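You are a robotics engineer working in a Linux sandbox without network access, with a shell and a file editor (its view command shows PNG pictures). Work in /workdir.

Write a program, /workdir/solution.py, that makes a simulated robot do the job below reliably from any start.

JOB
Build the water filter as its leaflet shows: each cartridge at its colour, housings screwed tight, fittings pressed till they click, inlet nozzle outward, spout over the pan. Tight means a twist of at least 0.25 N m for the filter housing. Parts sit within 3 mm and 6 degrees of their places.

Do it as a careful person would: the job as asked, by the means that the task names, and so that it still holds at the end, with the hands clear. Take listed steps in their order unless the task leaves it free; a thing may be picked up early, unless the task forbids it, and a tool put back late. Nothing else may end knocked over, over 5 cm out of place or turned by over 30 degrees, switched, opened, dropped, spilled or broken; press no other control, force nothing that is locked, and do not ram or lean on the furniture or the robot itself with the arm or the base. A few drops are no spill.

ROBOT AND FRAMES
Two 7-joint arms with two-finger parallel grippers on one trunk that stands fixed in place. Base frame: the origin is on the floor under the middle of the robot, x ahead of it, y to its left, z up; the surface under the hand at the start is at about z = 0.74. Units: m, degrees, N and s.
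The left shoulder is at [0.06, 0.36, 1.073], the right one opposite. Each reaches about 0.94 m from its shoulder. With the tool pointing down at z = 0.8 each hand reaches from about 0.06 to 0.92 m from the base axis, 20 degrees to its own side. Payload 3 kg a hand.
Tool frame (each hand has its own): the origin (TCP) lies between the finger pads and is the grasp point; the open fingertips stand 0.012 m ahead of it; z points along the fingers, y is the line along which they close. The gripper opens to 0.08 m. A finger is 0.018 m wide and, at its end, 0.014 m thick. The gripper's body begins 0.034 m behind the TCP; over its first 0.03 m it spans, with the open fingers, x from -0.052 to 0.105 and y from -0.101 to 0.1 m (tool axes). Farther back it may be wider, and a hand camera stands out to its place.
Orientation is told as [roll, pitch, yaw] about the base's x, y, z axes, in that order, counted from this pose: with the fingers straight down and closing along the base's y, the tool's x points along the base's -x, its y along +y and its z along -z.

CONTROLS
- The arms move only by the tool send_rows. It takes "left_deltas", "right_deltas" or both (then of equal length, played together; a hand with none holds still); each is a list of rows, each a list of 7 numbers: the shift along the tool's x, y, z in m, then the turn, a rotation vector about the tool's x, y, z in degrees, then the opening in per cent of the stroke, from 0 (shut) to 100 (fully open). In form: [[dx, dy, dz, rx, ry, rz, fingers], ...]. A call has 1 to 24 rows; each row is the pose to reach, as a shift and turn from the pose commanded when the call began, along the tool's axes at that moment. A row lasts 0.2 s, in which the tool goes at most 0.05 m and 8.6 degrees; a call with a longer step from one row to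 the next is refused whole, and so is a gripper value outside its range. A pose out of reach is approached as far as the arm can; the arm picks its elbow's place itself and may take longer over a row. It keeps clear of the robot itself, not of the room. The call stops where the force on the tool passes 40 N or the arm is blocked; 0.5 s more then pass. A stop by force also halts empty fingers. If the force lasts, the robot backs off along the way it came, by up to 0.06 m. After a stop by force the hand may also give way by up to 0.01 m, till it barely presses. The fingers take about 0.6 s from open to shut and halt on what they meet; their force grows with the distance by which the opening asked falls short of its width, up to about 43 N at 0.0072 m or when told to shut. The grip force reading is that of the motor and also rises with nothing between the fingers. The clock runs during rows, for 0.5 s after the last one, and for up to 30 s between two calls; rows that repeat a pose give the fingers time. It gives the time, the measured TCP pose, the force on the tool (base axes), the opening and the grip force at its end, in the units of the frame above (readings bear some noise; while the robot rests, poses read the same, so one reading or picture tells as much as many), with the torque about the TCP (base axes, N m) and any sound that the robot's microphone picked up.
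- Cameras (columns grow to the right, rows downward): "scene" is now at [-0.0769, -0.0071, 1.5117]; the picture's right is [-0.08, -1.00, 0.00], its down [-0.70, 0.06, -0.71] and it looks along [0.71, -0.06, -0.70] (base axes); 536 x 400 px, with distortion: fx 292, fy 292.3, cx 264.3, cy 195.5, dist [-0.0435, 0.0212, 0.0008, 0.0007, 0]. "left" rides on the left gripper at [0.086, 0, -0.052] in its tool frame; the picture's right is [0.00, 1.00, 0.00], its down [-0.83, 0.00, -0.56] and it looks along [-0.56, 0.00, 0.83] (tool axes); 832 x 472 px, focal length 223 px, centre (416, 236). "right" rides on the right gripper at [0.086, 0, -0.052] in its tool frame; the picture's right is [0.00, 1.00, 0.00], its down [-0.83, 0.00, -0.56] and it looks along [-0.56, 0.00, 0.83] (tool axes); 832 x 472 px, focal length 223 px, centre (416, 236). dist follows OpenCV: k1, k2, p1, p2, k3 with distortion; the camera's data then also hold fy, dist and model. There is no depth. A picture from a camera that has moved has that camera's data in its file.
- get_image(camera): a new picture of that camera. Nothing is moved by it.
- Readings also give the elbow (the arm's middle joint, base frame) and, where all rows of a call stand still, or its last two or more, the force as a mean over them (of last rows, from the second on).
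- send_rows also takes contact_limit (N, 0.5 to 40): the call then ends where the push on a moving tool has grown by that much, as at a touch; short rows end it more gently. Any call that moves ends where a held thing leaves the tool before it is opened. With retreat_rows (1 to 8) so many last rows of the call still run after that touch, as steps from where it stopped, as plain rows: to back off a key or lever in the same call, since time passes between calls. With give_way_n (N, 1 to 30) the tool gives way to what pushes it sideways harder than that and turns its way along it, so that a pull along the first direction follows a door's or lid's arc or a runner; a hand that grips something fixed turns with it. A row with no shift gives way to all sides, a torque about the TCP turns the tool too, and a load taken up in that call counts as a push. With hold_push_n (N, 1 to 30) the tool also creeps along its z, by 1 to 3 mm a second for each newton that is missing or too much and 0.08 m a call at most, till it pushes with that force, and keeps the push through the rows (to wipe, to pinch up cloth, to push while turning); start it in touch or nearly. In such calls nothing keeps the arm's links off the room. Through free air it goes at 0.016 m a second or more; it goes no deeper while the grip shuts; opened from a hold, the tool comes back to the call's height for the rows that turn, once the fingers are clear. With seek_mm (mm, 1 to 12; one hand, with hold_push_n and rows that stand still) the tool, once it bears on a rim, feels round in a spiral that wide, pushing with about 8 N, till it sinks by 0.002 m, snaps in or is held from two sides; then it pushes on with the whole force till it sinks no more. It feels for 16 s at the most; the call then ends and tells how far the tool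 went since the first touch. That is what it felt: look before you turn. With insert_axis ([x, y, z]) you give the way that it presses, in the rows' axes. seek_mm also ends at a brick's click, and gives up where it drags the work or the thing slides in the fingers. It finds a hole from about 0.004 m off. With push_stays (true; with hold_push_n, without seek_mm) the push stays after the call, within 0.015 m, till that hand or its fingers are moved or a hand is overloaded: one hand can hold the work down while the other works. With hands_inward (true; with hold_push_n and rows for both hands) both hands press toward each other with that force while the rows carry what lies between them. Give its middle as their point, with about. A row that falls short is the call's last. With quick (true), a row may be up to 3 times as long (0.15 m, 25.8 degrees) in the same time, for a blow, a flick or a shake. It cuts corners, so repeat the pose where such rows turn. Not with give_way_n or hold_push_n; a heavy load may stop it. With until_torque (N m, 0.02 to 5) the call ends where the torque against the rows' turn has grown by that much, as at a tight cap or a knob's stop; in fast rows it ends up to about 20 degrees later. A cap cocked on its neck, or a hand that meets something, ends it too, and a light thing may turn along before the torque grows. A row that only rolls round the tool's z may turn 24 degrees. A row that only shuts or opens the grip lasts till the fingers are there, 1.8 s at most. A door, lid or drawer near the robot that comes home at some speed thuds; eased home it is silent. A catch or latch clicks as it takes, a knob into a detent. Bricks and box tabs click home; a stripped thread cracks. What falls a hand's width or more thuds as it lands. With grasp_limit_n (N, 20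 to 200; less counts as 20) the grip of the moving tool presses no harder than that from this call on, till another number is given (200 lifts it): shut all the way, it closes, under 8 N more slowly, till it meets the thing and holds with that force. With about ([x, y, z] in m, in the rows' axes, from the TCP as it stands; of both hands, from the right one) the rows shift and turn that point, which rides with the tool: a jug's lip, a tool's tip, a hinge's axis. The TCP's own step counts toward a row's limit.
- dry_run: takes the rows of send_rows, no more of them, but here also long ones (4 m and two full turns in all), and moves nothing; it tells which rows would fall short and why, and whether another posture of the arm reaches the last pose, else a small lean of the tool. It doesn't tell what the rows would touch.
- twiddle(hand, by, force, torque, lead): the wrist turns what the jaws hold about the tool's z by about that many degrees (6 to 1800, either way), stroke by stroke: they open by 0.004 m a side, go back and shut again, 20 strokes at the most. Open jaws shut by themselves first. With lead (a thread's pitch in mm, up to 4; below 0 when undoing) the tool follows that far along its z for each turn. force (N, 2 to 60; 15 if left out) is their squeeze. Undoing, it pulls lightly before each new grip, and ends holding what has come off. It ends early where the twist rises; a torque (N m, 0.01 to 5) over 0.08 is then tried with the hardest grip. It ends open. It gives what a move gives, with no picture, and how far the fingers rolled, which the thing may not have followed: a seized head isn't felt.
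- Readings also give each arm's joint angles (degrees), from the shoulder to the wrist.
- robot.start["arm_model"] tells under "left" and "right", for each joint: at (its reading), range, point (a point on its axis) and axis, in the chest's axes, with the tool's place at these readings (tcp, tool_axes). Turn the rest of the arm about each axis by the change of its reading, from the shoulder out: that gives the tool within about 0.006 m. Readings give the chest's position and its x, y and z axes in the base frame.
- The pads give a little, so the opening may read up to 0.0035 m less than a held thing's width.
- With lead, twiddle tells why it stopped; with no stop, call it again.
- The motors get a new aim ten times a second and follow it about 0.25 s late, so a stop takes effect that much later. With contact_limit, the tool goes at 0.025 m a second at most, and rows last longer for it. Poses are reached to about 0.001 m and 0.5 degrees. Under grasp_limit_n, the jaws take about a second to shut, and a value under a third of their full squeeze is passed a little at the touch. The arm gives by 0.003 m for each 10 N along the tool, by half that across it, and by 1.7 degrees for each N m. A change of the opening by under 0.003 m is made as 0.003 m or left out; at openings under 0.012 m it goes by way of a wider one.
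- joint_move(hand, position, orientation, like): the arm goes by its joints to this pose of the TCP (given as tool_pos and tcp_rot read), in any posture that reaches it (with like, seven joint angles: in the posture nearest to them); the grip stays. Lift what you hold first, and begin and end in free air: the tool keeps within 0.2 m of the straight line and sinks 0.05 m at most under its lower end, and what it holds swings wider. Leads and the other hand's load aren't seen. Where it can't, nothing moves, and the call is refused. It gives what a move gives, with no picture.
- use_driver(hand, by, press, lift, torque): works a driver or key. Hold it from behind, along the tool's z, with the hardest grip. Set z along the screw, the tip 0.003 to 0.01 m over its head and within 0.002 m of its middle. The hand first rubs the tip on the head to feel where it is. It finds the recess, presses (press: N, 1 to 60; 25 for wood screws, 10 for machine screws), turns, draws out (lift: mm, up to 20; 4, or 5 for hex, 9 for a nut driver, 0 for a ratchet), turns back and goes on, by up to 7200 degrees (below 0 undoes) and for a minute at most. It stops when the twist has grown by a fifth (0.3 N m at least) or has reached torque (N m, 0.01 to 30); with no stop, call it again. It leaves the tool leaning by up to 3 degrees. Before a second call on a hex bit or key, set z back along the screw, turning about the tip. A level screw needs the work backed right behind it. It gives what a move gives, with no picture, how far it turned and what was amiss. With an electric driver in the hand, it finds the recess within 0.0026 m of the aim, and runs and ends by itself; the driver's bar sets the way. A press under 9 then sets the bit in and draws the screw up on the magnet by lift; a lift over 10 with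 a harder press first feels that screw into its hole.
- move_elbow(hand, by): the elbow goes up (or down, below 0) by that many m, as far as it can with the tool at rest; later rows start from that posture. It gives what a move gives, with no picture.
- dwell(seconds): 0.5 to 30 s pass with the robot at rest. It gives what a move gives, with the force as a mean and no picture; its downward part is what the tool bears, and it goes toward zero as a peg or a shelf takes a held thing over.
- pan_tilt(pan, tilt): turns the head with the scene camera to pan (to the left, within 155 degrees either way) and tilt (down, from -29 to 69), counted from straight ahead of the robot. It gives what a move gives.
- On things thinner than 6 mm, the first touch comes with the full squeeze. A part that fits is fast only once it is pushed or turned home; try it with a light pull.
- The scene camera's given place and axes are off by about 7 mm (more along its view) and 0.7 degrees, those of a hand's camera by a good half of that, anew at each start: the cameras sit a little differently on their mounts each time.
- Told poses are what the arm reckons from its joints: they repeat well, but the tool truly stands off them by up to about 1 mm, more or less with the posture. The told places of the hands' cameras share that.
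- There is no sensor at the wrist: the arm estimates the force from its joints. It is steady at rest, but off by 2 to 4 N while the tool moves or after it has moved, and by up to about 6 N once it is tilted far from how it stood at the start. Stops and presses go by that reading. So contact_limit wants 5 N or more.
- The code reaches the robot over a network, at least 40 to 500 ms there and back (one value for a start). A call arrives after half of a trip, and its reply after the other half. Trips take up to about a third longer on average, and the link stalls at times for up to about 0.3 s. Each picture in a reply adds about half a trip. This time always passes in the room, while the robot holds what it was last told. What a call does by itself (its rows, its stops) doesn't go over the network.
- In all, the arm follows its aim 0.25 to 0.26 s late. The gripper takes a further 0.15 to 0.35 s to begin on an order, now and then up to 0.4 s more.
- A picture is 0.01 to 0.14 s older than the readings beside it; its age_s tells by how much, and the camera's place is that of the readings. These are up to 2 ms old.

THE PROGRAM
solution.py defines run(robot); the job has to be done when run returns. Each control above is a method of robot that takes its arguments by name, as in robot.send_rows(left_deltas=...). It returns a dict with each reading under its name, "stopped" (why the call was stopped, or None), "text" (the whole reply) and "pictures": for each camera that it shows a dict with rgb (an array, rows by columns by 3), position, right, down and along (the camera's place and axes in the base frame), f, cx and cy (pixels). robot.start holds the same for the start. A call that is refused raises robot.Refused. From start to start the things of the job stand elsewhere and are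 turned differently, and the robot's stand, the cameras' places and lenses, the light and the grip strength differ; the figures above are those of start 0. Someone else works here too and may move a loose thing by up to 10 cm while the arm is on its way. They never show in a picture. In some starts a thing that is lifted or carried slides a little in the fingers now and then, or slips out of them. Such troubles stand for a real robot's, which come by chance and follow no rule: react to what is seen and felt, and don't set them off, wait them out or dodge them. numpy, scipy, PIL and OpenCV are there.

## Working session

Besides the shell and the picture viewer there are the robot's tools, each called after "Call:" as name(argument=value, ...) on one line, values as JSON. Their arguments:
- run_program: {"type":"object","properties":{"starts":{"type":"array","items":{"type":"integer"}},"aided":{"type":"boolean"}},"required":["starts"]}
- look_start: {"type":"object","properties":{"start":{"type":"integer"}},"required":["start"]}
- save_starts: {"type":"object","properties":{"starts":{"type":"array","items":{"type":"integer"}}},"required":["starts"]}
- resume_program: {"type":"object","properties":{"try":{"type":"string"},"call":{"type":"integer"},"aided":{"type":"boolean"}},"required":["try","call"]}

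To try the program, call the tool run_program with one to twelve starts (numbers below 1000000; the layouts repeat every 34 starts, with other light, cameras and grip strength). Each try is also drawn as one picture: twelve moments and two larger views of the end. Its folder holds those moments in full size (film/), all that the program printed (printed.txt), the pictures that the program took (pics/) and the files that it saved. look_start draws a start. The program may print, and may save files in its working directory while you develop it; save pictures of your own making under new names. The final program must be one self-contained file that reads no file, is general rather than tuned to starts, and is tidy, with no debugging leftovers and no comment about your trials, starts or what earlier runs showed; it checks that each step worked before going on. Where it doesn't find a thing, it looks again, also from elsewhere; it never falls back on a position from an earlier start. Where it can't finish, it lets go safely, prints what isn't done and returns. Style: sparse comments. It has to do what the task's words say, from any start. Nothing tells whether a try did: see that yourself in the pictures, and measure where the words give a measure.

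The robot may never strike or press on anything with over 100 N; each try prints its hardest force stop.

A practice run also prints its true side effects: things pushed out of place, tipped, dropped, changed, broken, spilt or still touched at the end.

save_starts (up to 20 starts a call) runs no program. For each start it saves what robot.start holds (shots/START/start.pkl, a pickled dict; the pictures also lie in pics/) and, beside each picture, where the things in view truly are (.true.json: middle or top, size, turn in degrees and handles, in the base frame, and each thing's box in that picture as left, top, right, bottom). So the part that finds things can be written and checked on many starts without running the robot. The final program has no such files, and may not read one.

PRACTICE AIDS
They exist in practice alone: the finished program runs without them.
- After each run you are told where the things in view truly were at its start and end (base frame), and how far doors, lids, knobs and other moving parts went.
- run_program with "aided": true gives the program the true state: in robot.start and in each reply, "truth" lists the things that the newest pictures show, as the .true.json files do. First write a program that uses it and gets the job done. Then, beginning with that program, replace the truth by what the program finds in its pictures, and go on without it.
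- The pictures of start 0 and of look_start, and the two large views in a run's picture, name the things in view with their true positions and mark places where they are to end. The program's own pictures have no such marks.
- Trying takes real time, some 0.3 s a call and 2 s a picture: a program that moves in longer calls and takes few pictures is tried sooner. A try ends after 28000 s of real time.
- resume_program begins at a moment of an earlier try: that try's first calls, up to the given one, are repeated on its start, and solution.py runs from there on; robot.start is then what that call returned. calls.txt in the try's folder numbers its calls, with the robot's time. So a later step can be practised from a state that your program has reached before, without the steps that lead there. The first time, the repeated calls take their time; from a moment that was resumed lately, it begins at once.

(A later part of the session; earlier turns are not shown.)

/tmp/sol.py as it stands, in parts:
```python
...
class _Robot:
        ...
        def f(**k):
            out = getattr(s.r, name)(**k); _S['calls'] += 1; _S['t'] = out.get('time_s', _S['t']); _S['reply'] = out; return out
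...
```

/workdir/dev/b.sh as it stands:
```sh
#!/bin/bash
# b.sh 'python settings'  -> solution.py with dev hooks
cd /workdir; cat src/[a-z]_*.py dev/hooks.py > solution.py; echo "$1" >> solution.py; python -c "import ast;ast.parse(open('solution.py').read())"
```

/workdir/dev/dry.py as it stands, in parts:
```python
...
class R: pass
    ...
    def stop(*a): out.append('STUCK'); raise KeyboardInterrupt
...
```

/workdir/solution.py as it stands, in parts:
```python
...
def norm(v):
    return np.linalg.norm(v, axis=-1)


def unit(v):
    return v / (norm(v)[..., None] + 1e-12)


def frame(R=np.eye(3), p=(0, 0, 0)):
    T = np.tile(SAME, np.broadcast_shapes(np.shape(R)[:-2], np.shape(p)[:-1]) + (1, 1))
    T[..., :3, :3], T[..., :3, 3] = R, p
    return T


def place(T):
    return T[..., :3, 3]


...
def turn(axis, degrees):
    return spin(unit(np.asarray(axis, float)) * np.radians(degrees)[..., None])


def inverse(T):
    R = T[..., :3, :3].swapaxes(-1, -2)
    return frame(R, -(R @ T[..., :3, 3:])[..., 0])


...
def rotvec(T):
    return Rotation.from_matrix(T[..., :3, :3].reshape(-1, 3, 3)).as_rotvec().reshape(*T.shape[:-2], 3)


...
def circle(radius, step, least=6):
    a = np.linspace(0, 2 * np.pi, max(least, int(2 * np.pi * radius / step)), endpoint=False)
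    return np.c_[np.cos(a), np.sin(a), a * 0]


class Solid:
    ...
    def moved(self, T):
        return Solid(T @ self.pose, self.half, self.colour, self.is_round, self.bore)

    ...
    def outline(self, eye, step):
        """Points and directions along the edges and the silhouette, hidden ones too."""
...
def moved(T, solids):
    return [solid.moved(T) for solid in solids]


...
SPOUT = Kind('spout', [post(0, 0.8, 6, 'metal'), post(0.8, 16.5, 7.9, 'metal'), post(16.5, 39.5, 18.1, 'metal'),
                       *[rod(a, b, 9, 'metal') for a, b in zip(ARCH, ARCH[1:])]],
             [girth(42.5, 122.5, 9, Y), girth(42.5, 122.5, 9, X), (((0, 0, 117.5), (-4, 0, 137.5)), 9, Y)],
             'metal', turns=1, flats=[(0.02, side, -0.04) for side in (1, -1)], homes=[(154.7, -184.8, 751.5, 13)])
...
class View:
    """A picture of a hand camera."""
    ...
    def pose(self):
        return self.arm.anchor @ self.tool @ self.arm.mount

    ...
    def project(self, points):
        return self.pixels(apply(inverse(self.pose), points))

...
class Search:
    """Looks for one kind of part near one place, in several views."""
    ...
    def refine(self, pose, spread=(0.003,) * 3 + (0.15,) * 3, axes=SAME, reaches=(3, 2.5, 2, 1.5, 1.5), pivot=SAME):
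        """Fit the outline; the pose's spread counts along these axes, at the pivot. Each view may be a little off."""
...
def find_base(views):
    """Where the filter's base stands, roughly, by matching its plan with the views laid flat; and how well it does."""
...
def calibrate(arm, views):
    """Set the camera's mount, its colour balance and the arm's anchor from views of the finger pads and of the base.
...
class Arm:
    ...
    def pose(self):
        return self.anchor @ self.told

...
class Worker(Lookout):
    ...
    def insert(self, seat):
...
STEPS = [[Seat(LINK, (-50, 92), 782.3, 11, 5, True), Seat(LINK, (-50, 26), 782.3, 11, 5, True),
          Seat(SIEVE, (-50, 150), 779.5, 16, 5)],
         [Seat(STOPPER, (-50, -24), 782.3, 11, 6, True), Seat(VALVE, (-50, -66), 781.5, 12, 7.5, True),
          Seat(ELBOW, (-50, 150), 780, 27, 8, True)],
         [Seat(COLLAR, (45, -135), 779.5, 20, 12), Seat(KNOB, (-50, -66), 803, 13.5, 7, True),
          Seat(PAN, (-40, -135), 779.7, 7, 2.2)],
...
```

View /workdir/dev/o.png

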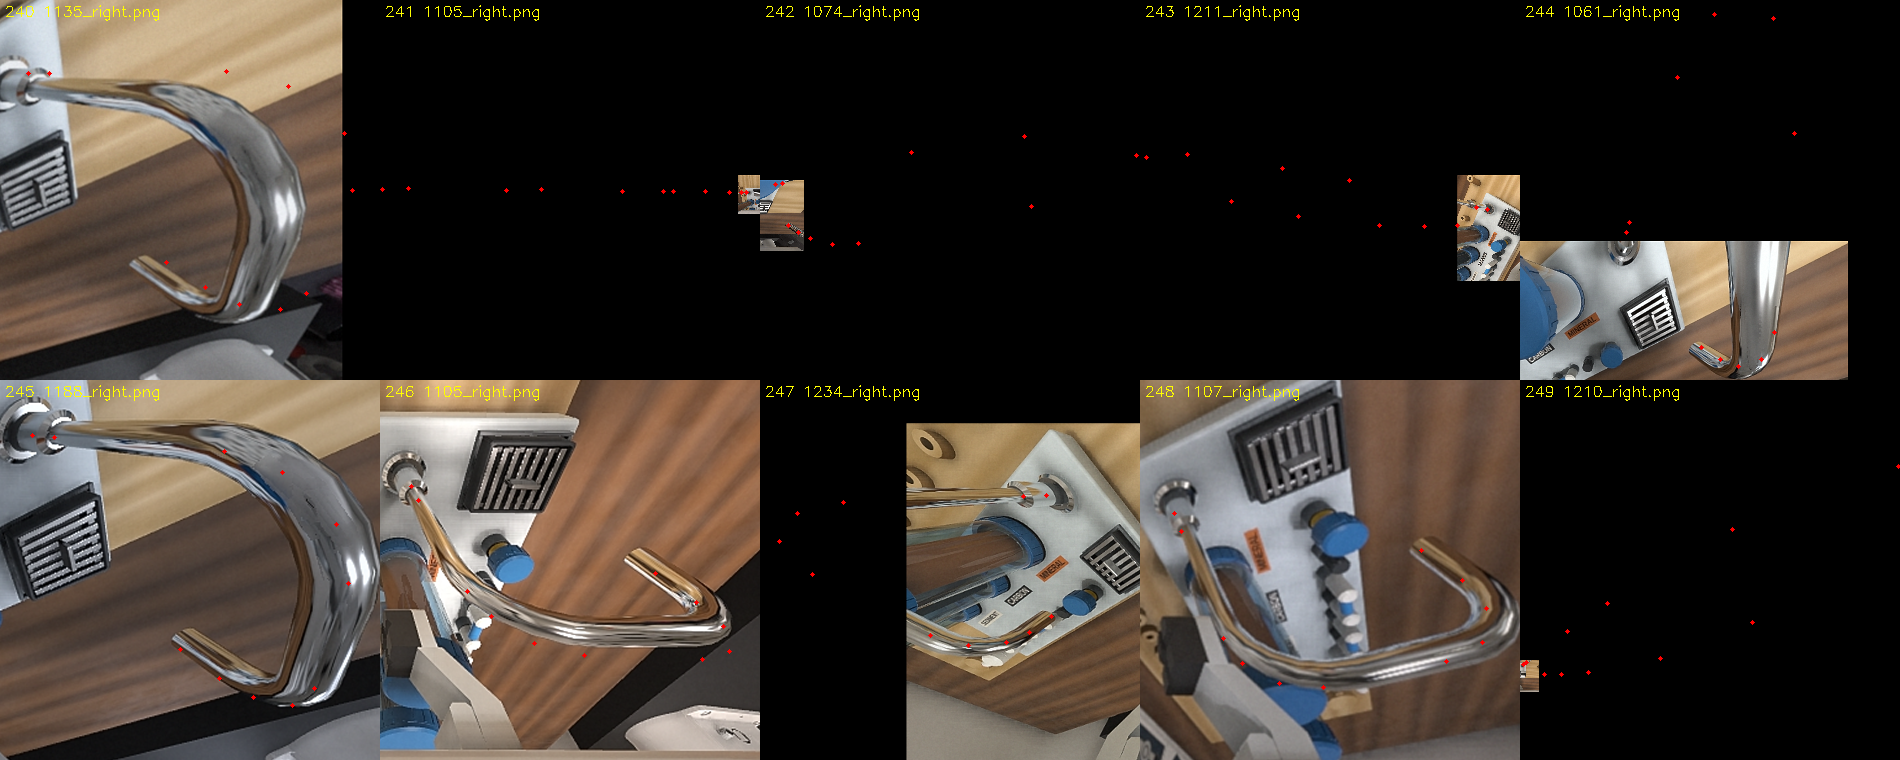

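```bash
cd /workdir; cat src/g_eyes.py; grep -n "^class \|^def \|    def " src/c_vision.py src/e_bench.py; grep -n -A22 "def bearing" src/h_hands.py
```

```text
# Looking about with both arms. A survey pose is the tool's place in mm, its yaw and its pitch.

SURVEY = {'left': [(-44, 51, 935, 0, 9), (23, 126, 969, -60, 0), (50, 301, 958, 0, 14),
                   (128, 294, 939, -170, 34), (128, 81, 909, 180, 34)],
          'right': [(-64, -52, 935, 0, 9), (-17, -147, 970, 60, 0), (-58, -281, 923, 0, 19),
                    (118, -325, 950, 170, 34), (148, -122, 960, 180, 35)]}
OUTSKIRTS = {'left': [(0, 470, 930, 0, 25), (-200, 400, 930, 30, 30), (-210, 200, 920, 0, 30),
                      (-150, 30, 920, -60, 30)],
             'right': [(-170, -480, 930, 0, 25), (-200, -330, 930, -30, 30), (-210, -170, 920, 0, 30),
                       (-150, -30, 920, 60, 30)]}


class Lookout:
    """Keeps track of the bench. One arm works at a time while the other is parked."""

    def __init__(self, robot):
        self.arms, self.bench = [Arm(robot, side) for side in ('left', 'right')], Bench()
        self.arm = self.arms[1]

    def obstacles(self, *without):
        parked = [solid for arm in self.arms if arm is not self.arm for solid in arm.solids()]
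        return self.bench.known(*without) + parked

    def park(self):
        rests = self.arm.anchor @ shift(REST * (1, self.arm.sign, 1) + np.outer((0, 0.05, 0.1), X)) @ DOWN
        self.arm.rise(self.obstacles())
        self.arm.reach(rests, np.arange(3), self.obstacles() + self.bench.unsure())

    def use(self, arm):
        if arm is not self.arm:
            self.park()
            self.arm = arm
        return arm

    def handy(self, point):
        stretch = lambda arm: max(0.76, norm(apply(arm.anchor, arm.pivots[0]) - point))
        return min(self.arms, key=lambda arm: stretch(arm) + 0.01 * (arm is not self.arm))

    def tour(self, arm, stops):
        views = []
        self.use(arm).rise(self.obstacles())
        arm.grip(0.08)
        for *at, yaw, pitch in stops[arm.side]:
            obstacles = self.obstacles() + self.bench.unsure()
            tools = lifted(shift(np.array(at) / 1e3) @ turn(Z, yaw) @ turn(Y, pitch) @ DOWN, np.arange(4) * 0.025)
            try:
                arm.reach(tools, np.where(arm.clearance(tools, obstacles) > 0.012, np.arange(4), np.inf), obstacles)
                views.append(arm.look())
            except Trouble:
                arm.rise(self.obstacles())
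        return views

    def begin(self, robot):
        """Find the base, calibrate both cameras on it and take stock."""
        base, match = find_base([View(arm, robot.start['pictures'][arm.side]) for arm in self.arms])
        aside = any(abs(arm.told[1, 3]) > 0.45 or arm.told[0, 3] < 0.38 for arm in self.arms)
        for back in (0.1, -0.05) if match < 0.6 or aside else ():
            for arm in self.arms:
                arm.slide(shift(0.55 - back, 0.22 * arm.sign, 1.1) @ DOWN)
            base, match = max(find_base([arm.look() for arm in self.arms]), (base, match), key=lambda found: found[1])
        if match < 0.4:
            raise Trouble("the filter's base isn't to be seen")
        for arm in self.arms:
            arm.anchor = inverse(base)
        views = []
        for arm in self.arms:
            for _ in range(3):
                own = self.tour(arm, SURVEY)
                if len(own) > 2 and calibrate(arm, own) > 0.5:
                    break
            views += own
        self.bench.take_stock(views)
        if self.bench.missing():
            self.bench.take_stock(views + [view for arm in self.arms[::-1] for view in self.tour(arm, OUTSKIRTS)])

    def survey(self):
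        return [view for arm in self.arms for stops in (SURVEY, OUTSKIRTS) for view in self.tour(arm, stops)]

    def observe(self, centre, size, count, views=(), *without):
        """Views of a place from several sides, beginning with the given ones."""
        arm, views = self.use(self.handy(centre)), list(views)
        obstacles = self.obstacles() + self.bench.unsure()
        while len(views) < count:
            eyes = [place(view.pose) for view in views]
            arm.reach(*viewpoints(arm, centre, size, self.bench.known(*without), obstacles, eyes), obstacles)
            views.append(arm.look())
        return views

    def register(self, views, point):
        """Correct the working arm's anchor by the marks in view; or both for good, if the base has slid."""
        arm, cover = self.arm, self.bench.known()[len(FIXED):] + SLAB + MOUNTS
        cover += moved(arm.pose, arm.load.solids()) if arm.load else []
        arm.anchor = arm.datum
        pairs = [(Window(view, cover, np.array([0.04, 0, 0.78]), 0.2), MARKS) for view in views if view.arm is arm]
        pairs = [pair for pair in pairs if not pair[0].empty]
        if pairs:
            cameras = inverse(np.array([window.pose for window, _ in pairs]))
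            slid = lambda x: shift(x[:3]) @ about(point, spin(x[3:]))
            level = lambda x: inverse(slid(x * (1, 1, 0, 0, 0, 1)))
            fit = lambda size, reaches: align(pairs, lambda x: cameras @ slid(x),
                                              (size, size, 0.001, 0.003, 0.003, 2.5 * size), reaches)
            x, edges = fit(0.001, (3, 2.5, 2, 1.5))
            if edges.sum() < 0.6 * len(edges):
                x, edges = max((x, edges), fit(0.0015, (4.5, 3, 2.5, 2, 1.5)), key=lambda found: found[1].sum())
            if edges.sum() < 0.6 * len(edges):
                far, more = fit(0.008, (10, 8, 6, 4, 3, 2, 1.5))
                if more.sum() > max(100, (max(edges.mean(), 0.45) + 0.12) * len(more)):
                    for each in self.arms:
                        each.anchor = each.datum = level(far) @ each.datum
                    return
            if edges.sum() > max(30, 0.4 * len(edges)):
                arm.anchor = level(x) @ arm.datum

    def locate(self, part, views, resting):
        """Fit a part afresh near where it should be; False if it isn't to be seen there."""
        search = Search(part.kind, views, self.bench.known(part), place(part.pose), 0.02)
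        size = min(0.005, part.kind.radius / 4)
        starts = nudge(part.pose, RANDOM.normal(0, 1, (400, 6)) * np.repeat([size, size / part.kind.radius], 3))
        found = search.best(starts, [part.pose], part.trust)
        fit = found and (search.rested(found) if resting else found)
        if not found or all(f.quality < 0.4 and f.edges < 0.55 for f in (found, fit)):
            return False
        part.settle(found, part.kind.nearest(fit.pose, part.pose))
        return True

    def study(self, part, views=(), resting=True):
        """Look at a part from four sides with an open mind; it goes missing if it isn't there."""
        part.trust = 0.0
        self.arm.rise(self.obstacles())
        with contextlib.suppress(Trouble):
            views = self.observe(place(part.pose), part.kind.radius, 4, views, part)
            if self.locate(part, views, resting):
                part.studied = views[1:]
                return
        self.arm.escape(self.obstacles())
        part.lose()
        raise Trouble(f"the {part.kind.name} isn't where it was")

    def check(self, part, resting=False):
        """See where a part has come to be: from where the hand is and from another side, or else from all sides."""
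        views = [self.arm.look()]
        with contextlib.suppress(Trouble):
            views = self.observe(place(part.pose), part.kind.radius, 2, views, part)
            if not resting:
                self.register(views, place(part.pose))
            if self.locate(part, views, resting):
                return
        self.study(part, views[1:], resting)

    def bearing(self, seat, part):
        """See by how many degrees a part that is home is turned in its seat."""
        views = self.observe(place(seat.pose), part.kind.radius, 2, [], part)
        self.register(views, place(seat.pose))
        search = Search(part.kind, views, self.bench.known(part), place(seat.pose), 0.01)
        fits = [search.refine(seat.pose @ turn(Z, yaw), (5e-4, 5e-4, 5e-4, 0.005, 0.005, 0.1))
                for yaw in range(-40, 41, 5)]
        best = max(fits, key=lambda found: found.edges + found.fill / 2)
        if best.edges < 0.25:
            self.study(part, views, False)
            raise Trouble(f"the {part.kind.name} isn't to be seen in its seat")
        part.pose = best.pose
        return np.degrees(rotvec(best.pose @ inverse(seat.pose))[2])

    def audit(self, views, parts):
        """Make sure that these parts are still where they were."""
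        gone = []
        for part in parts:
            search = Search(part.kind, views, self.bench.known(part), place(part.pose), 0.01)
            found = search.refine(part.pose, reaches=(3, 2, 1.5)) if search.windows else None
            if found and found.seen > 0.6 * len(search.windows) and found.edges < 0.25 and found.fill < 0.05:
                gone.append(part)
        for part in gone:
            part.lose()
        if gone:
            raise Trouble('things have been moved')

    def inspect(self, *rivals):
        """Fit the held part in the fingers. One view hardly tells depth, so its likely ways to move come first."""
        arm, part, view = self.arm, self.arm.load, self.arm.look()
        prior, (_, closing, ahead) = arm.pose @ part.pose, arm.pose[:3, :3].T
        search = Search(part.kind, [view], self.bench.known(), place(prior), 0.03, loose=False)
        if not search.windows:
            return view
        across, down = np.cross(unit(place(prior) - place(view.pose)), closing), closing * closing[2] - Z
        guesses = [(across * mm, 0.012 * mm * mm) for mm in (0, 1.5, -1.5, 3, -3)]
        guesses += [(way * mm, doubt) for way, doubt in ((down, 0.1), (ahead, 0.16)) for mm in (3, 6, 9, 13, 17)]
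        guesses = [(shift(step / 1e3) @ prior, doubt) for step, doubt in guesses]
        guesses += [(arm.pose @ pose, 0.1) for pose in rivals if mismatch(part.kind, pose, part.pose)[1] > 5]
        found = [search.refine(pose, (5e-4, 3e-4, 5e-4, 0.008, 0.012, 0.008), arm.pose) for pose, _ in guesses]
        # The spout mirrors what is round it, so its colours and edges count for little.
        weights = (0.6, 0) if part.kind is SPOUT else (1.5, 0.5)
        best = found[np.argmax([np.dot(weights, (f.edges, f.fill)) - doubt for f, (_, doubt) in zip(found, guesses)])]
        if best.edges < (0.45 if part.kind is SPOUT else 0.58):
            doubt = lambda poses: 0.5 * norm(rotvec(poses @ inverse(prior))) + 15 * norm(place(poses) - place(prior))
            steps = RANDOM.normal(0, 1, (1500, 6)) * (0.003, 0.0003, 0.004, 0.06, 0.3, 0.1)
            trials = arm.pose @ shift(steps[:, :3]) @ spin(steps[:, 3:]) @ part.pose
            for trial in (prior, *trials[np.argsort(doubt(trials) - search.merit(trials))[:5]]):
                other = search.refine(trial, (0.001, 4e-4, 0.001, 0.03, 0.06, 0.04), arm.pose)
                gain = other.edges - doubt(other.pose) - best.edges + doubt(best.pose)
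                if gain > 0.06 and other.fill > best.fill - 0.1:
                    best = other
        if best.edges > 0.28:
            part.pose = inverse(arm.pose) @ best.pose
        elif best.fill < 0.3 and best.seen > 0.3:
            raise Trouble(f"the {part.kind.name} isn't to be seen in the fingers")
        return view

    def confirm(self, part):
        """Whether a part that seems to be found bears a close look; if not, that place counts as vacant."""
        with contextlib.suppress(Trouble):
            self.study(part)
            return True
        self.bench.vacant.append(Solid(part.last, [0.012] * 3, ''))
        part.last = None
        return False

    def search(self, part):
        """Look for a missing part: round where it was, then over the whole bench, then closely from place to place."""
        places, self.bench.vacant = [] if part.last is None else [place(part.last)[:2]], []
        for at in places + [None, *itertools.product((0.16, 0.02), (-0.32, -0.16, 0, 0.16, 0.32))]:
            views = self.survey() if at is None else self.observe(np.array([min(at[0], 0.17), at[1], 0.77]), 0.08, 3)
            area = BENCH if at is None else [(middle - 0.17, middle + 0.17) for middle in at]
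            for least in (0.58, 0.52, 0.46):
                missing = self.bench.missing(part.kind)
                self.bench.sweep(part.kind, views, area, 4, least)
                if any([self.confirm(p) for p in missing if p.pose is not None]):
                    return
src/c_vision.py:16:def likelihood(tints, colour):
src/c_vision.py:23:def sample(image, pixels):
src/c_vision.py:29:class View:
src/c_vision.py:32:    def __init__(self, arm, picture):
src/c_vision.py:39:    def pose(self):
src/c_vision.py:42:    def pixels(self, points):
src/c_vision.py:46:    def project(self, points):
src/c_vision.py:49:    def hand(self):
src/c_vision.py:52:    def bounds(self, corners):
src/c_vision.py:63:    def render(self, solids, lo, hi):
src/c_vision.py:79:class Window:
src/c_vision.py:82:    def __init__(self, view, known, centre=None, radius=0.0):
src/c_vision.py:97:    def tints(self):
src/c_vision.py:101:    def evidence(self, colour):
src/c_vision.py:117:    def index(self, pixels):
src/c_vision.py:121:    def shows(self, points):
src/c_vision.py:125:    def agreement(self, kind, poses):
src/c_vision.py:138:    def edges(self, solids, relative, reach):
src/c_vision.py:170:def align(pairs, relative, spread, reaches):
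src/c_vision.py:194:def orientations(n):
src/c_vision.py:201:def mismatch(kind, a, b):
src/c_vision.py:211:class Sighting:
src/c_vision.py:214:    def __init__(self, search, pose, matches):
src/c_vision.py:222:class Search:
src/c_vision.py:225:    def __init__(self, kind, views, known, centre, reach, loose=True):
src/c_vision.py:235:    def agreement(self, poses):
src/c_vision.py:238:    def merit(self, poses):
src/c_vision.py:245:    def climb(self, poses, size, doubt=lambda poses: 0):
src/c_vision.py:262:    def refine(self, pose, spread=(0.003,) * 3 + (0.15,) * 3, axes=SAME, reaches=(3, 2.5, 2, 1.5, 1.5), pivot=SAME):
src/c_vision.py:271:    def rivals(self, pose):
src/c_vision.py:278:    def settled(self, pose):
src/c_vision.py:284:    def at_home(self, pose, home):
src/c_vision.py:295:    def rested(self, found):
src/c_vision.py:319:    def scores(self, found, given=(), trust=0.0):
src/c_vision.py:326:    def best(self, starts, given=(), trust=0.0):
src/c_vision.py:353:    def around(self, seed):
src/c_vision.py:361:def hot_spots(windows, colour, grid, count):
src/c_vision.py:375:def lattice(xs, ys, zs, step):
src/c_vision.py:380:def find_base(views):
src/c_vision.py:400:def calibrate(arm, views):
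src/e_bench.py:10:class Part:
src/e_bench.py:18:    def __init__(self, kind):
src/e_bench.py:23:    def settle(self, found, pose):
src/e_bench.py:26:    def solids(self):
src/e_bench.py:29:    def lose(self):
src/e_bench.py:33:class Bench:
src/e_bench.py:34:    def __init__(self):
src/e_bench.py:38:    def placed(self, *without):
src/e_bench.py:41:    def loose(self, *without):
src/e_bench.py:44:    def known(self, *without):
src/e_bench.py:47:    def unsure(self):
src/e_bench.py:55:    def missing(self, kind=None):
src/e_bench.py:58:    def taken(self, point):
src/e_bench.py:63:    def sweep(self, kind, views, area, tries, least):
src/e_bench.py:86:    def take_stock(self, views):
```

```bash
cd /workdir; sed -n 29,50p src/c_vision.py; sed -n 398,431p src/c_vision.py; sed -n '/^class Arm/,/def solids/p' src/d_arm.py | head -60; cat runs/045_start248/pics/985_right.json | head -c 600; ls runs/045_start248/pics | sort -n | head -40 | grep png | tr '\n' ' '
```

```text
class View:
    """A picture of a hand camera."""

    def __init__(self, arm, picture):
        self.arm, self.rgb, self.tool, self.gap = arm, picture['rgb'], arm.told, arm.gap
        f, cx, cy = picture['f'], picture['cx'] - 0.5, picture['cy'] - 0.5
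        self.lens = np.array([[f, 0, cx], [0, f, cy], [0, 0, 1]])
        self.size = np.array(self.rgb.shape[1::-1])

    @property
    def pose(self):
        return self.arm.anchor @ self.tool @ self.arm.mount

    def pixels(self, points):
        """Where points in the camera's own frame show."""
        return (points @ self.lens.T)[..., :2] / np.maximum(points[..., 2:], 1e-3)

    def project(self, points):
        return self.pixels(apply(inverse(self.pose), points))

    def hand(self):
        return moved(self.arm.anchor @ self.tool, fingers(self.gap) + [PALM[1], PALM_IN_VIEW])


def calibrate(arm, views):
    """Set the camera's mount, its colour balance and the arm's anchor from views of the finger pads and of the base.

    It gives the share of their outlines that lie on edges.
    """
    still = copy.copy(views[0])
    still.hand, still.rgb = list, np.mean([view.rgb for view in views], 0)
    grip = Kind('pads', pads(still.gap))
    rest = still.tool @ shift(0, 0, grip.middle)
    found = arm.anchor @ rest
    still.rgb *= 34 / np.percentile(Window(still, [], place(found), grip.radius).smooth, 1, axis=(0, 1))
    search = Search(grip, [still], [], place(found), 0.02, loose=False)
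    for size in (0.005, 0.002, 0.0007):
        trials = found @ shift(RANDOM.normal(0, size, (1500, 3)))
        found = trials[search.merit(trials).argmax()]
    mount = arm.mount = shift(0, 0, grip.middle) @ inverse(found) @ still.pose

    base = find_base(views)[0]
    arm.anchor = inverse(base)
    pairs = [(Window(still, []), grip.solids)] * 4 + [(Window(v, SLAB + MOUNTS), SOCKETS + LABELS) for v in views]
    tools = inverse(np.array([window.view.tool for window, _ in pairs]))
    mounted = lambda x: shift(x[:3]) @ spin(x[3:6]) @ mount
    stood = lambda x: base @ shift(x[6:9]) @ spin(Z * x[9])
    things = lambda x: np.array([rest] * 4 + [stood(x) @ shift(play) for play in x[10:].reshape(-1, 3)])
    spread = [0.002] * 3 + [0.012] * 3 + [0.005] * 3 + [0.02] + [0.0002] * 3 * len(views)
    x, edges = align(pairs, lambda x: inverse(mounted(x)) @ tools @ things(x), spread, (6, 5, 4, 3, 3, 2, 2, 1.5, 1.5))
    arm.mount, arm.anchor, arm.datum = mounted(x), inverse(stood(x)), inverse(stood(x))

    bare = lattice((-0.035, -0.012), (-0.07, 0.15), (0.785, 0.785), 0.005).reshape(-1, 3)
    pale = np.vstack([sample(w.smooth, w.view.project(bare))[w.shows(bare)] for w, _ in pairs[4:]])
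    arm.balance = 1 / np.median(pale / pale.mean(1, keepdims=True), 0)
    return edges.mean()
class Arm:
    """One arm.

    Its anchor turns the poses it tells into the frame of the filter's base, and its datum is that anchor as calibrated.
    Its mount is the camera's pose on the tool.
    """

    def __init__(self, robot, side):
        self.robot, self.side, self.sign = robot, side, 1 if side == 'left' else -1
        model, picture = robot.start['arm_model'][side], robot.start['pictures'][side]
        chest = frame(np.array(robot.start['chest axes']).T, robot.start['chest position'])
        self.zero, self.limits = np.radians(model['at']), np.radians(model['range']).T
        self.limits[0, 3] = np.radians(30)
        self.pivots, self.axes = apply(chest, model['point']), unit(np.array(model['axis']) @ chest[:3, :3].T)
        self.tool = chest @ frame(np.array(model['tool_axes']).T, model['tcp'])
        self.read(robot.start)
        u, _, v = np.linalg.svd(np.c_[picture['right'], picture['down'], picture['along']])
        self.anchor = self.datum = SAME
        self.mount, self.balance = inverse(self.told) @ frame(u @ v, picture['position']), np.ones(3)
        self.aim, self.opening, self.load, self.width, self.clicks = self.told, self.gap, None, 0.0, 0

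    @property
    def pose(self):
        return self.anchor @ self.told

    def read(self, reply):
        get = lambda name: np.array(reply[f'{self.side}_{name}'])
        self.told = frame(Rotation.from_euler('xyz', get('tcp_rot'), degrees=True).as_matrix(), get('tool_pos')) @ DOWN
        self.gap, self.q = float(get('finger_gap')), np.radians(get('joint angles'))
        self.stopped, self.text = reply['stopped'], reply['text']

    def chain(self, q):
        """Tool poses, and each joint's pivot and axis, for rows of joint angles."""
        T, pivots, axes = self.anchor, [], []
        for pivot, axis, change in zip(self.pivots, self.axes, (q - self.zero).T):
            K = np.cross(np.eye(3), axis)
            R = np.eye(3) + np.sin(change)[:, None, None] * K + (1 - np.cos(change))[:, None, None] * (K @ K)
            T = T @ frame(R, pivot - R @ pivot)
            pivots.append(T[:, :3, :3] @ pivot + place(T))
            axes.append(T[:, :3, :3] @ axis)
        return T @ self.tool, np.stack(pivots, 1), np.stack(axes, 1)

    def strain(self, q, easy=EASY):
        """How awkward postures are, and the slope of that."""
        weight = np.array([0.15, 0.1, 0.4, 0.1, 0.1, 0.1, 0.02])
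        over = q - np.clip(q, self.limits[0] + 0.45, self.limits[1] - 0.45)
        return (weight * (q - easy) ** 2 + 6 * over ** 2).sum(-1), 2 * weight * (q - easy) + 12 * over

    def converge(self, goals, q, easy=None):
        """Joint angles for the goals, going on from q and drawn toward an easy posture; NaN where there are none."""
        q, free = np.array(np.broadcast_to(q, (len(goals), 7))), np.ones(7)
        limits = np.minimum(q, self.limits[0] + 0.1), np.maximum(q, self.limits[1] - 0.1)
        for k in range(15 if easy is None else 40):
            tool, pivots, axes = self.chain(q)
            error = np.c_[place(goals) - place(tool), 0.3 * rotvec(goals @ inverse(tool))]
            J = np.concatenate([np.cross(axes, place(tool)[:, None] - pivots), 0.3 * axes], 2) * free[..., None]
            pull = -0.25 * self.strain(q, easy)[1] if k < 30 and easy is not None else 0 * q
            rest = error - (pull[:, None] @ J)[:, 0]
            step = pull + (J @ np.linalg.solve(J.swapaxes(1, 2) @ J + 2e-4 * np.eye(6), rest[..., None]))[..., 0]
            wanted = q + step / np.maximum(1, abs(step).max(1, keepdims=True) / 0.35)
{"position": [0.6411, -0.098, 0.9704], "right": [-0.9566, 0.2914, -0.0096], "down": [0.236, 0.7932, 0.5612], "along": [0.1711, 0.5346, -0.8276], "f": 223.4, "cx": 416.0, "cy": 236.0, "age_s": 0.018}000_left.png 000_right.png 000_scene.png 006_left.png 010_left.png 013_left.png 018_left.png 022_left.png 032_right.png 036_right.png 039_right.png 046_right.png 049_right.png 058_left.png 063_left.png 073_left.png 083_left.png 102_left.png 106_left.png 116_left.png 
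```

```bash
cd /workdir; cat > dev/endspout.py <<'E'
import sys, glob, json, os, types, numpy as np, cv2
sys.path.insert(0, '/workdir')
import solution as S
from multiprocessing import Pool
RUN=sys.argv[1]
def load(f):
    j=json.load(open(f[:-4]+'.json')); j['rgb']=cv2.imread(f)[...,::-1].copy()
    u,_,v=np.linalg.svd(np.c_[j['right'],j['down'],j['along']]); return j,S.frame(u@v,j['position'])
MOUNT=S.frame(np.c_[[0,1,0],S.unit(np.array([-.826,0,-.5635])),S.unit(np.array([-.5635,0,.826]))],(.086,0,-.052))
def one(d):
    fs=sorted(glob.glob(d+'/pics/*.png'), key=lambda f:int(os.path.basename(f).split('_')[0]))
    side=fs[-1].split('_')[-1][:-4]
    own=[f for f in fs[3:] if side in os.path.basename(f)]
    arm=types.SimpleNamespace(anchor=S.SAME,mount=MOUNT,balance=np.ones(3),gap=.08,told=None,load=None)
    def view(f):
        j,T=load(f); arm.told=T@S.inverse(MOUNT); return S.View(arm,j)
    first=[view(f) for f in own[:5]]
    arm.anchor=S.inverse(S.find_base(first)[0])
    q=S.calibrate(arm,first)
    views=[view(f) for f in own[-4:]]
    known=S.FIXED+[s for st in S.STEPS[:-1] for seat in st for s in S.moved(seat.pose,seat.kind.solids)]
    seat=S.STEPS[-1][0]
    search=S.Search(S.SPOUT,views,known,S.place(seat.pose),0.01)
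    fits=[search.refine(seat.pose@S.turn(S.Z,y),(1e-3,1e-3,1e-3,.005,.005,.1)) for y in range(-40,41,4)]
    b=max(fits,key=lambda f:f.edges+f.fill/2)
    tiles=[]
    for v in views[:2]:
        im=v.rgb[...,::-1].copy()
        for s in S.moved(b.pose,S.SPOUT.solids):
            if S.norm(S.place(s.pose)-S.place(v.pose))>.02:
                for p in v.project(s.outline(S.place(v.pose),.006)[0]): cv2.circle(im,tuple(np.clip(p,-999,1999).astype(int).tolist()),1,(0,0,255),-1)
        tiles.append(cv2.resize(im,None,fx=.46,fy=.46,interpolation=cv2.INTER_AREA))
    t=np.vstack(tiles); cv2.putText(t,d[-3:],(4,16),0,.6,(0,255,255),2)
    return f"{d} {side} cal {q:.2f} yaw {np.degrees(S.rotvec(b.pose@S.inverse(seat.pose))[2]):.1f} off {np.round((S.place(b.pose)-S.place(seat.pose))*1e3,1)} edges {b.edges:.2f}",t
with Pool(5) as p: out=p.map(one,sorted(glob.glob(f'runs/{RUN}_*')))
for l,_ in out: print(l)
ts=[t for _,t in out]; ts+= [ts[0]*0]*(10-len(ts))
cv2.imwrite('dev/o.png',np.vstack([np.hstack(ts[:5]),np.hstack(ts[5:10])]))
E
time dev/py dev/endspout.py 045
```

```text
runs/045_start240 right cal 0.66 yaw 1.0 off [ 0.4  0.6 -0.4] edges 0.46
runs/045_start241 right cal 0.71 yaw -0.3 off [ 0.6 -0.1 -0.7] edges 0.55
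runs/045_start242 right cal 0.76 yaw 0.5 off [ 0.7 -0.1 -1. ] edges 0.52
runs/045_start243 right cal 0.76 yaw 1.0 off [ 0.2 -0.3 -0.9] edges 0.54
runs/045_start244 right cal 0.72 yaw 0.7 off [ 0.3  0.1 -0.4] edges 0.52
runs/045_start245 right cal 0.75 yaw 0.4 off [ 0.6  0.2 -0.8] edges 0.50
runs/045_start246 right cal 0.72 yaw 2.1 off [-0.3 -0.6 -1. ] edges 0.51
runs/045_start247 right cal 0.76 yaw 0.8 off [-0.9  0.3 -0.9] edges 0.55
runs/045_start248 right cal 0.69 yaw 0.6 off [ 0.1 -0.7 -0.8] edges 0.50
runs/045_start249 right cal 0.72 yaw -0.3 off [-0.4  0.7 -1.2] edges 0.59
real	0m29.146s
user	0m55.027s
sys	0m1.411s
```

View /workdir/dev/o.png

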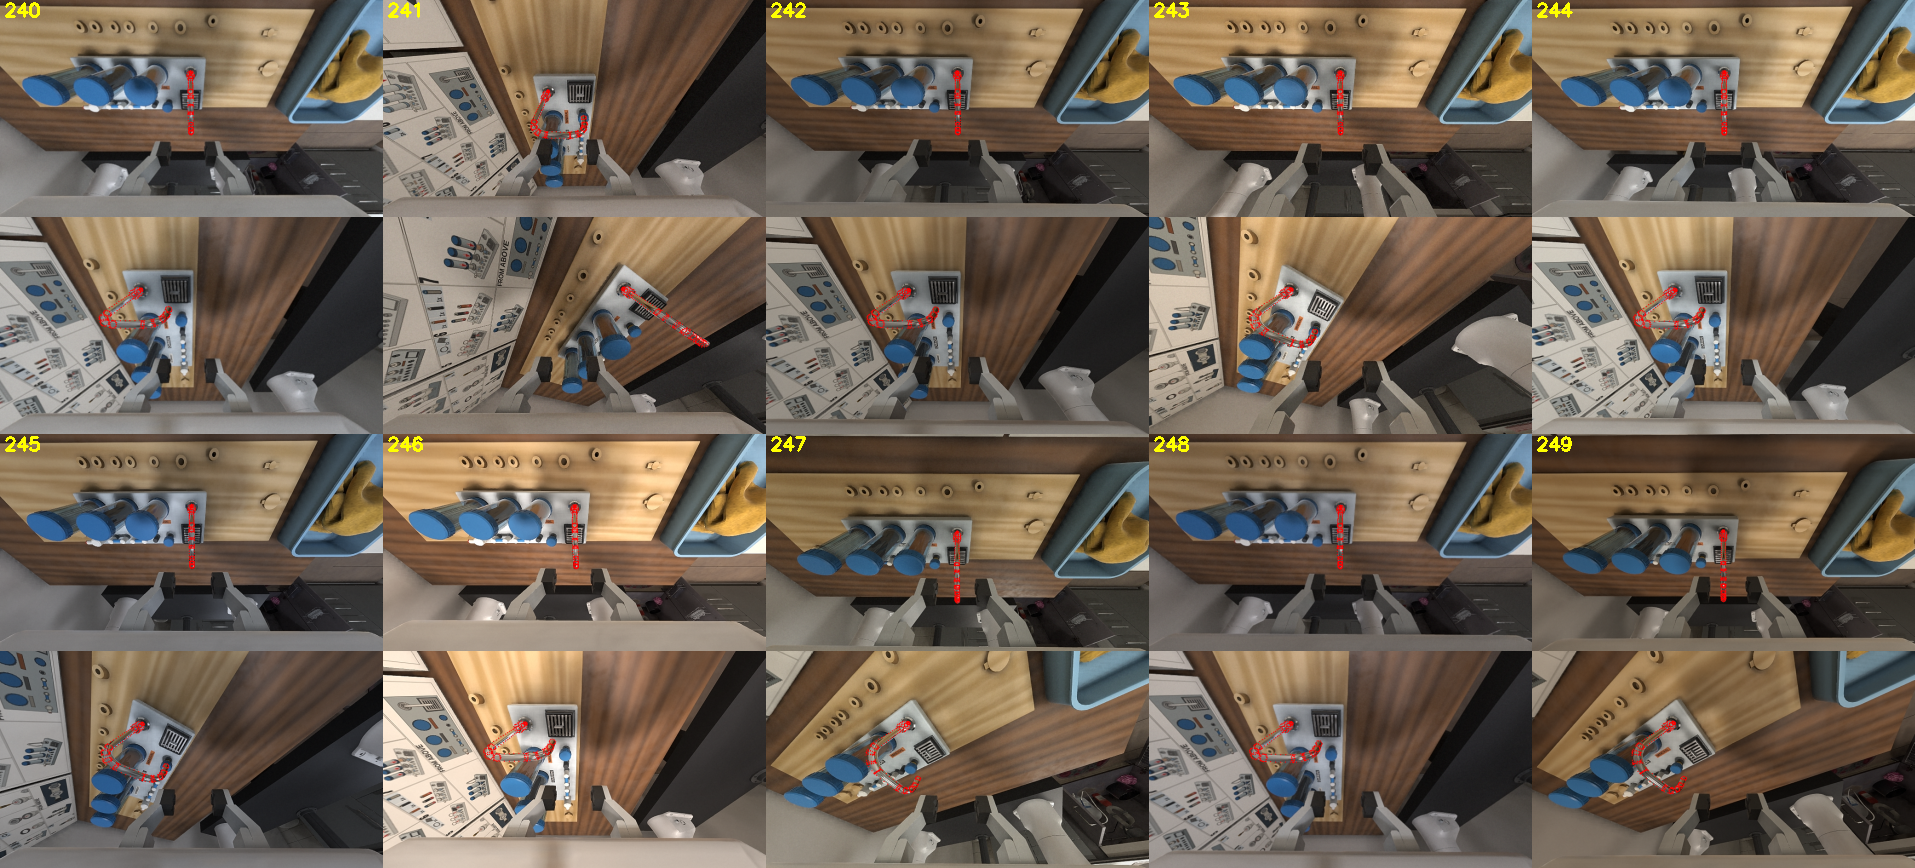

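```bash
cd /workdir
dev/b.sh ''; tail -5 solution.py
```

```text
    try: _run(r)
    except KeyboardInterrupt: log('CUT SHORT'); print('cut short')
    except Exception: log(_tb.format_exc()); print('exception')
    log('END', clock())
```

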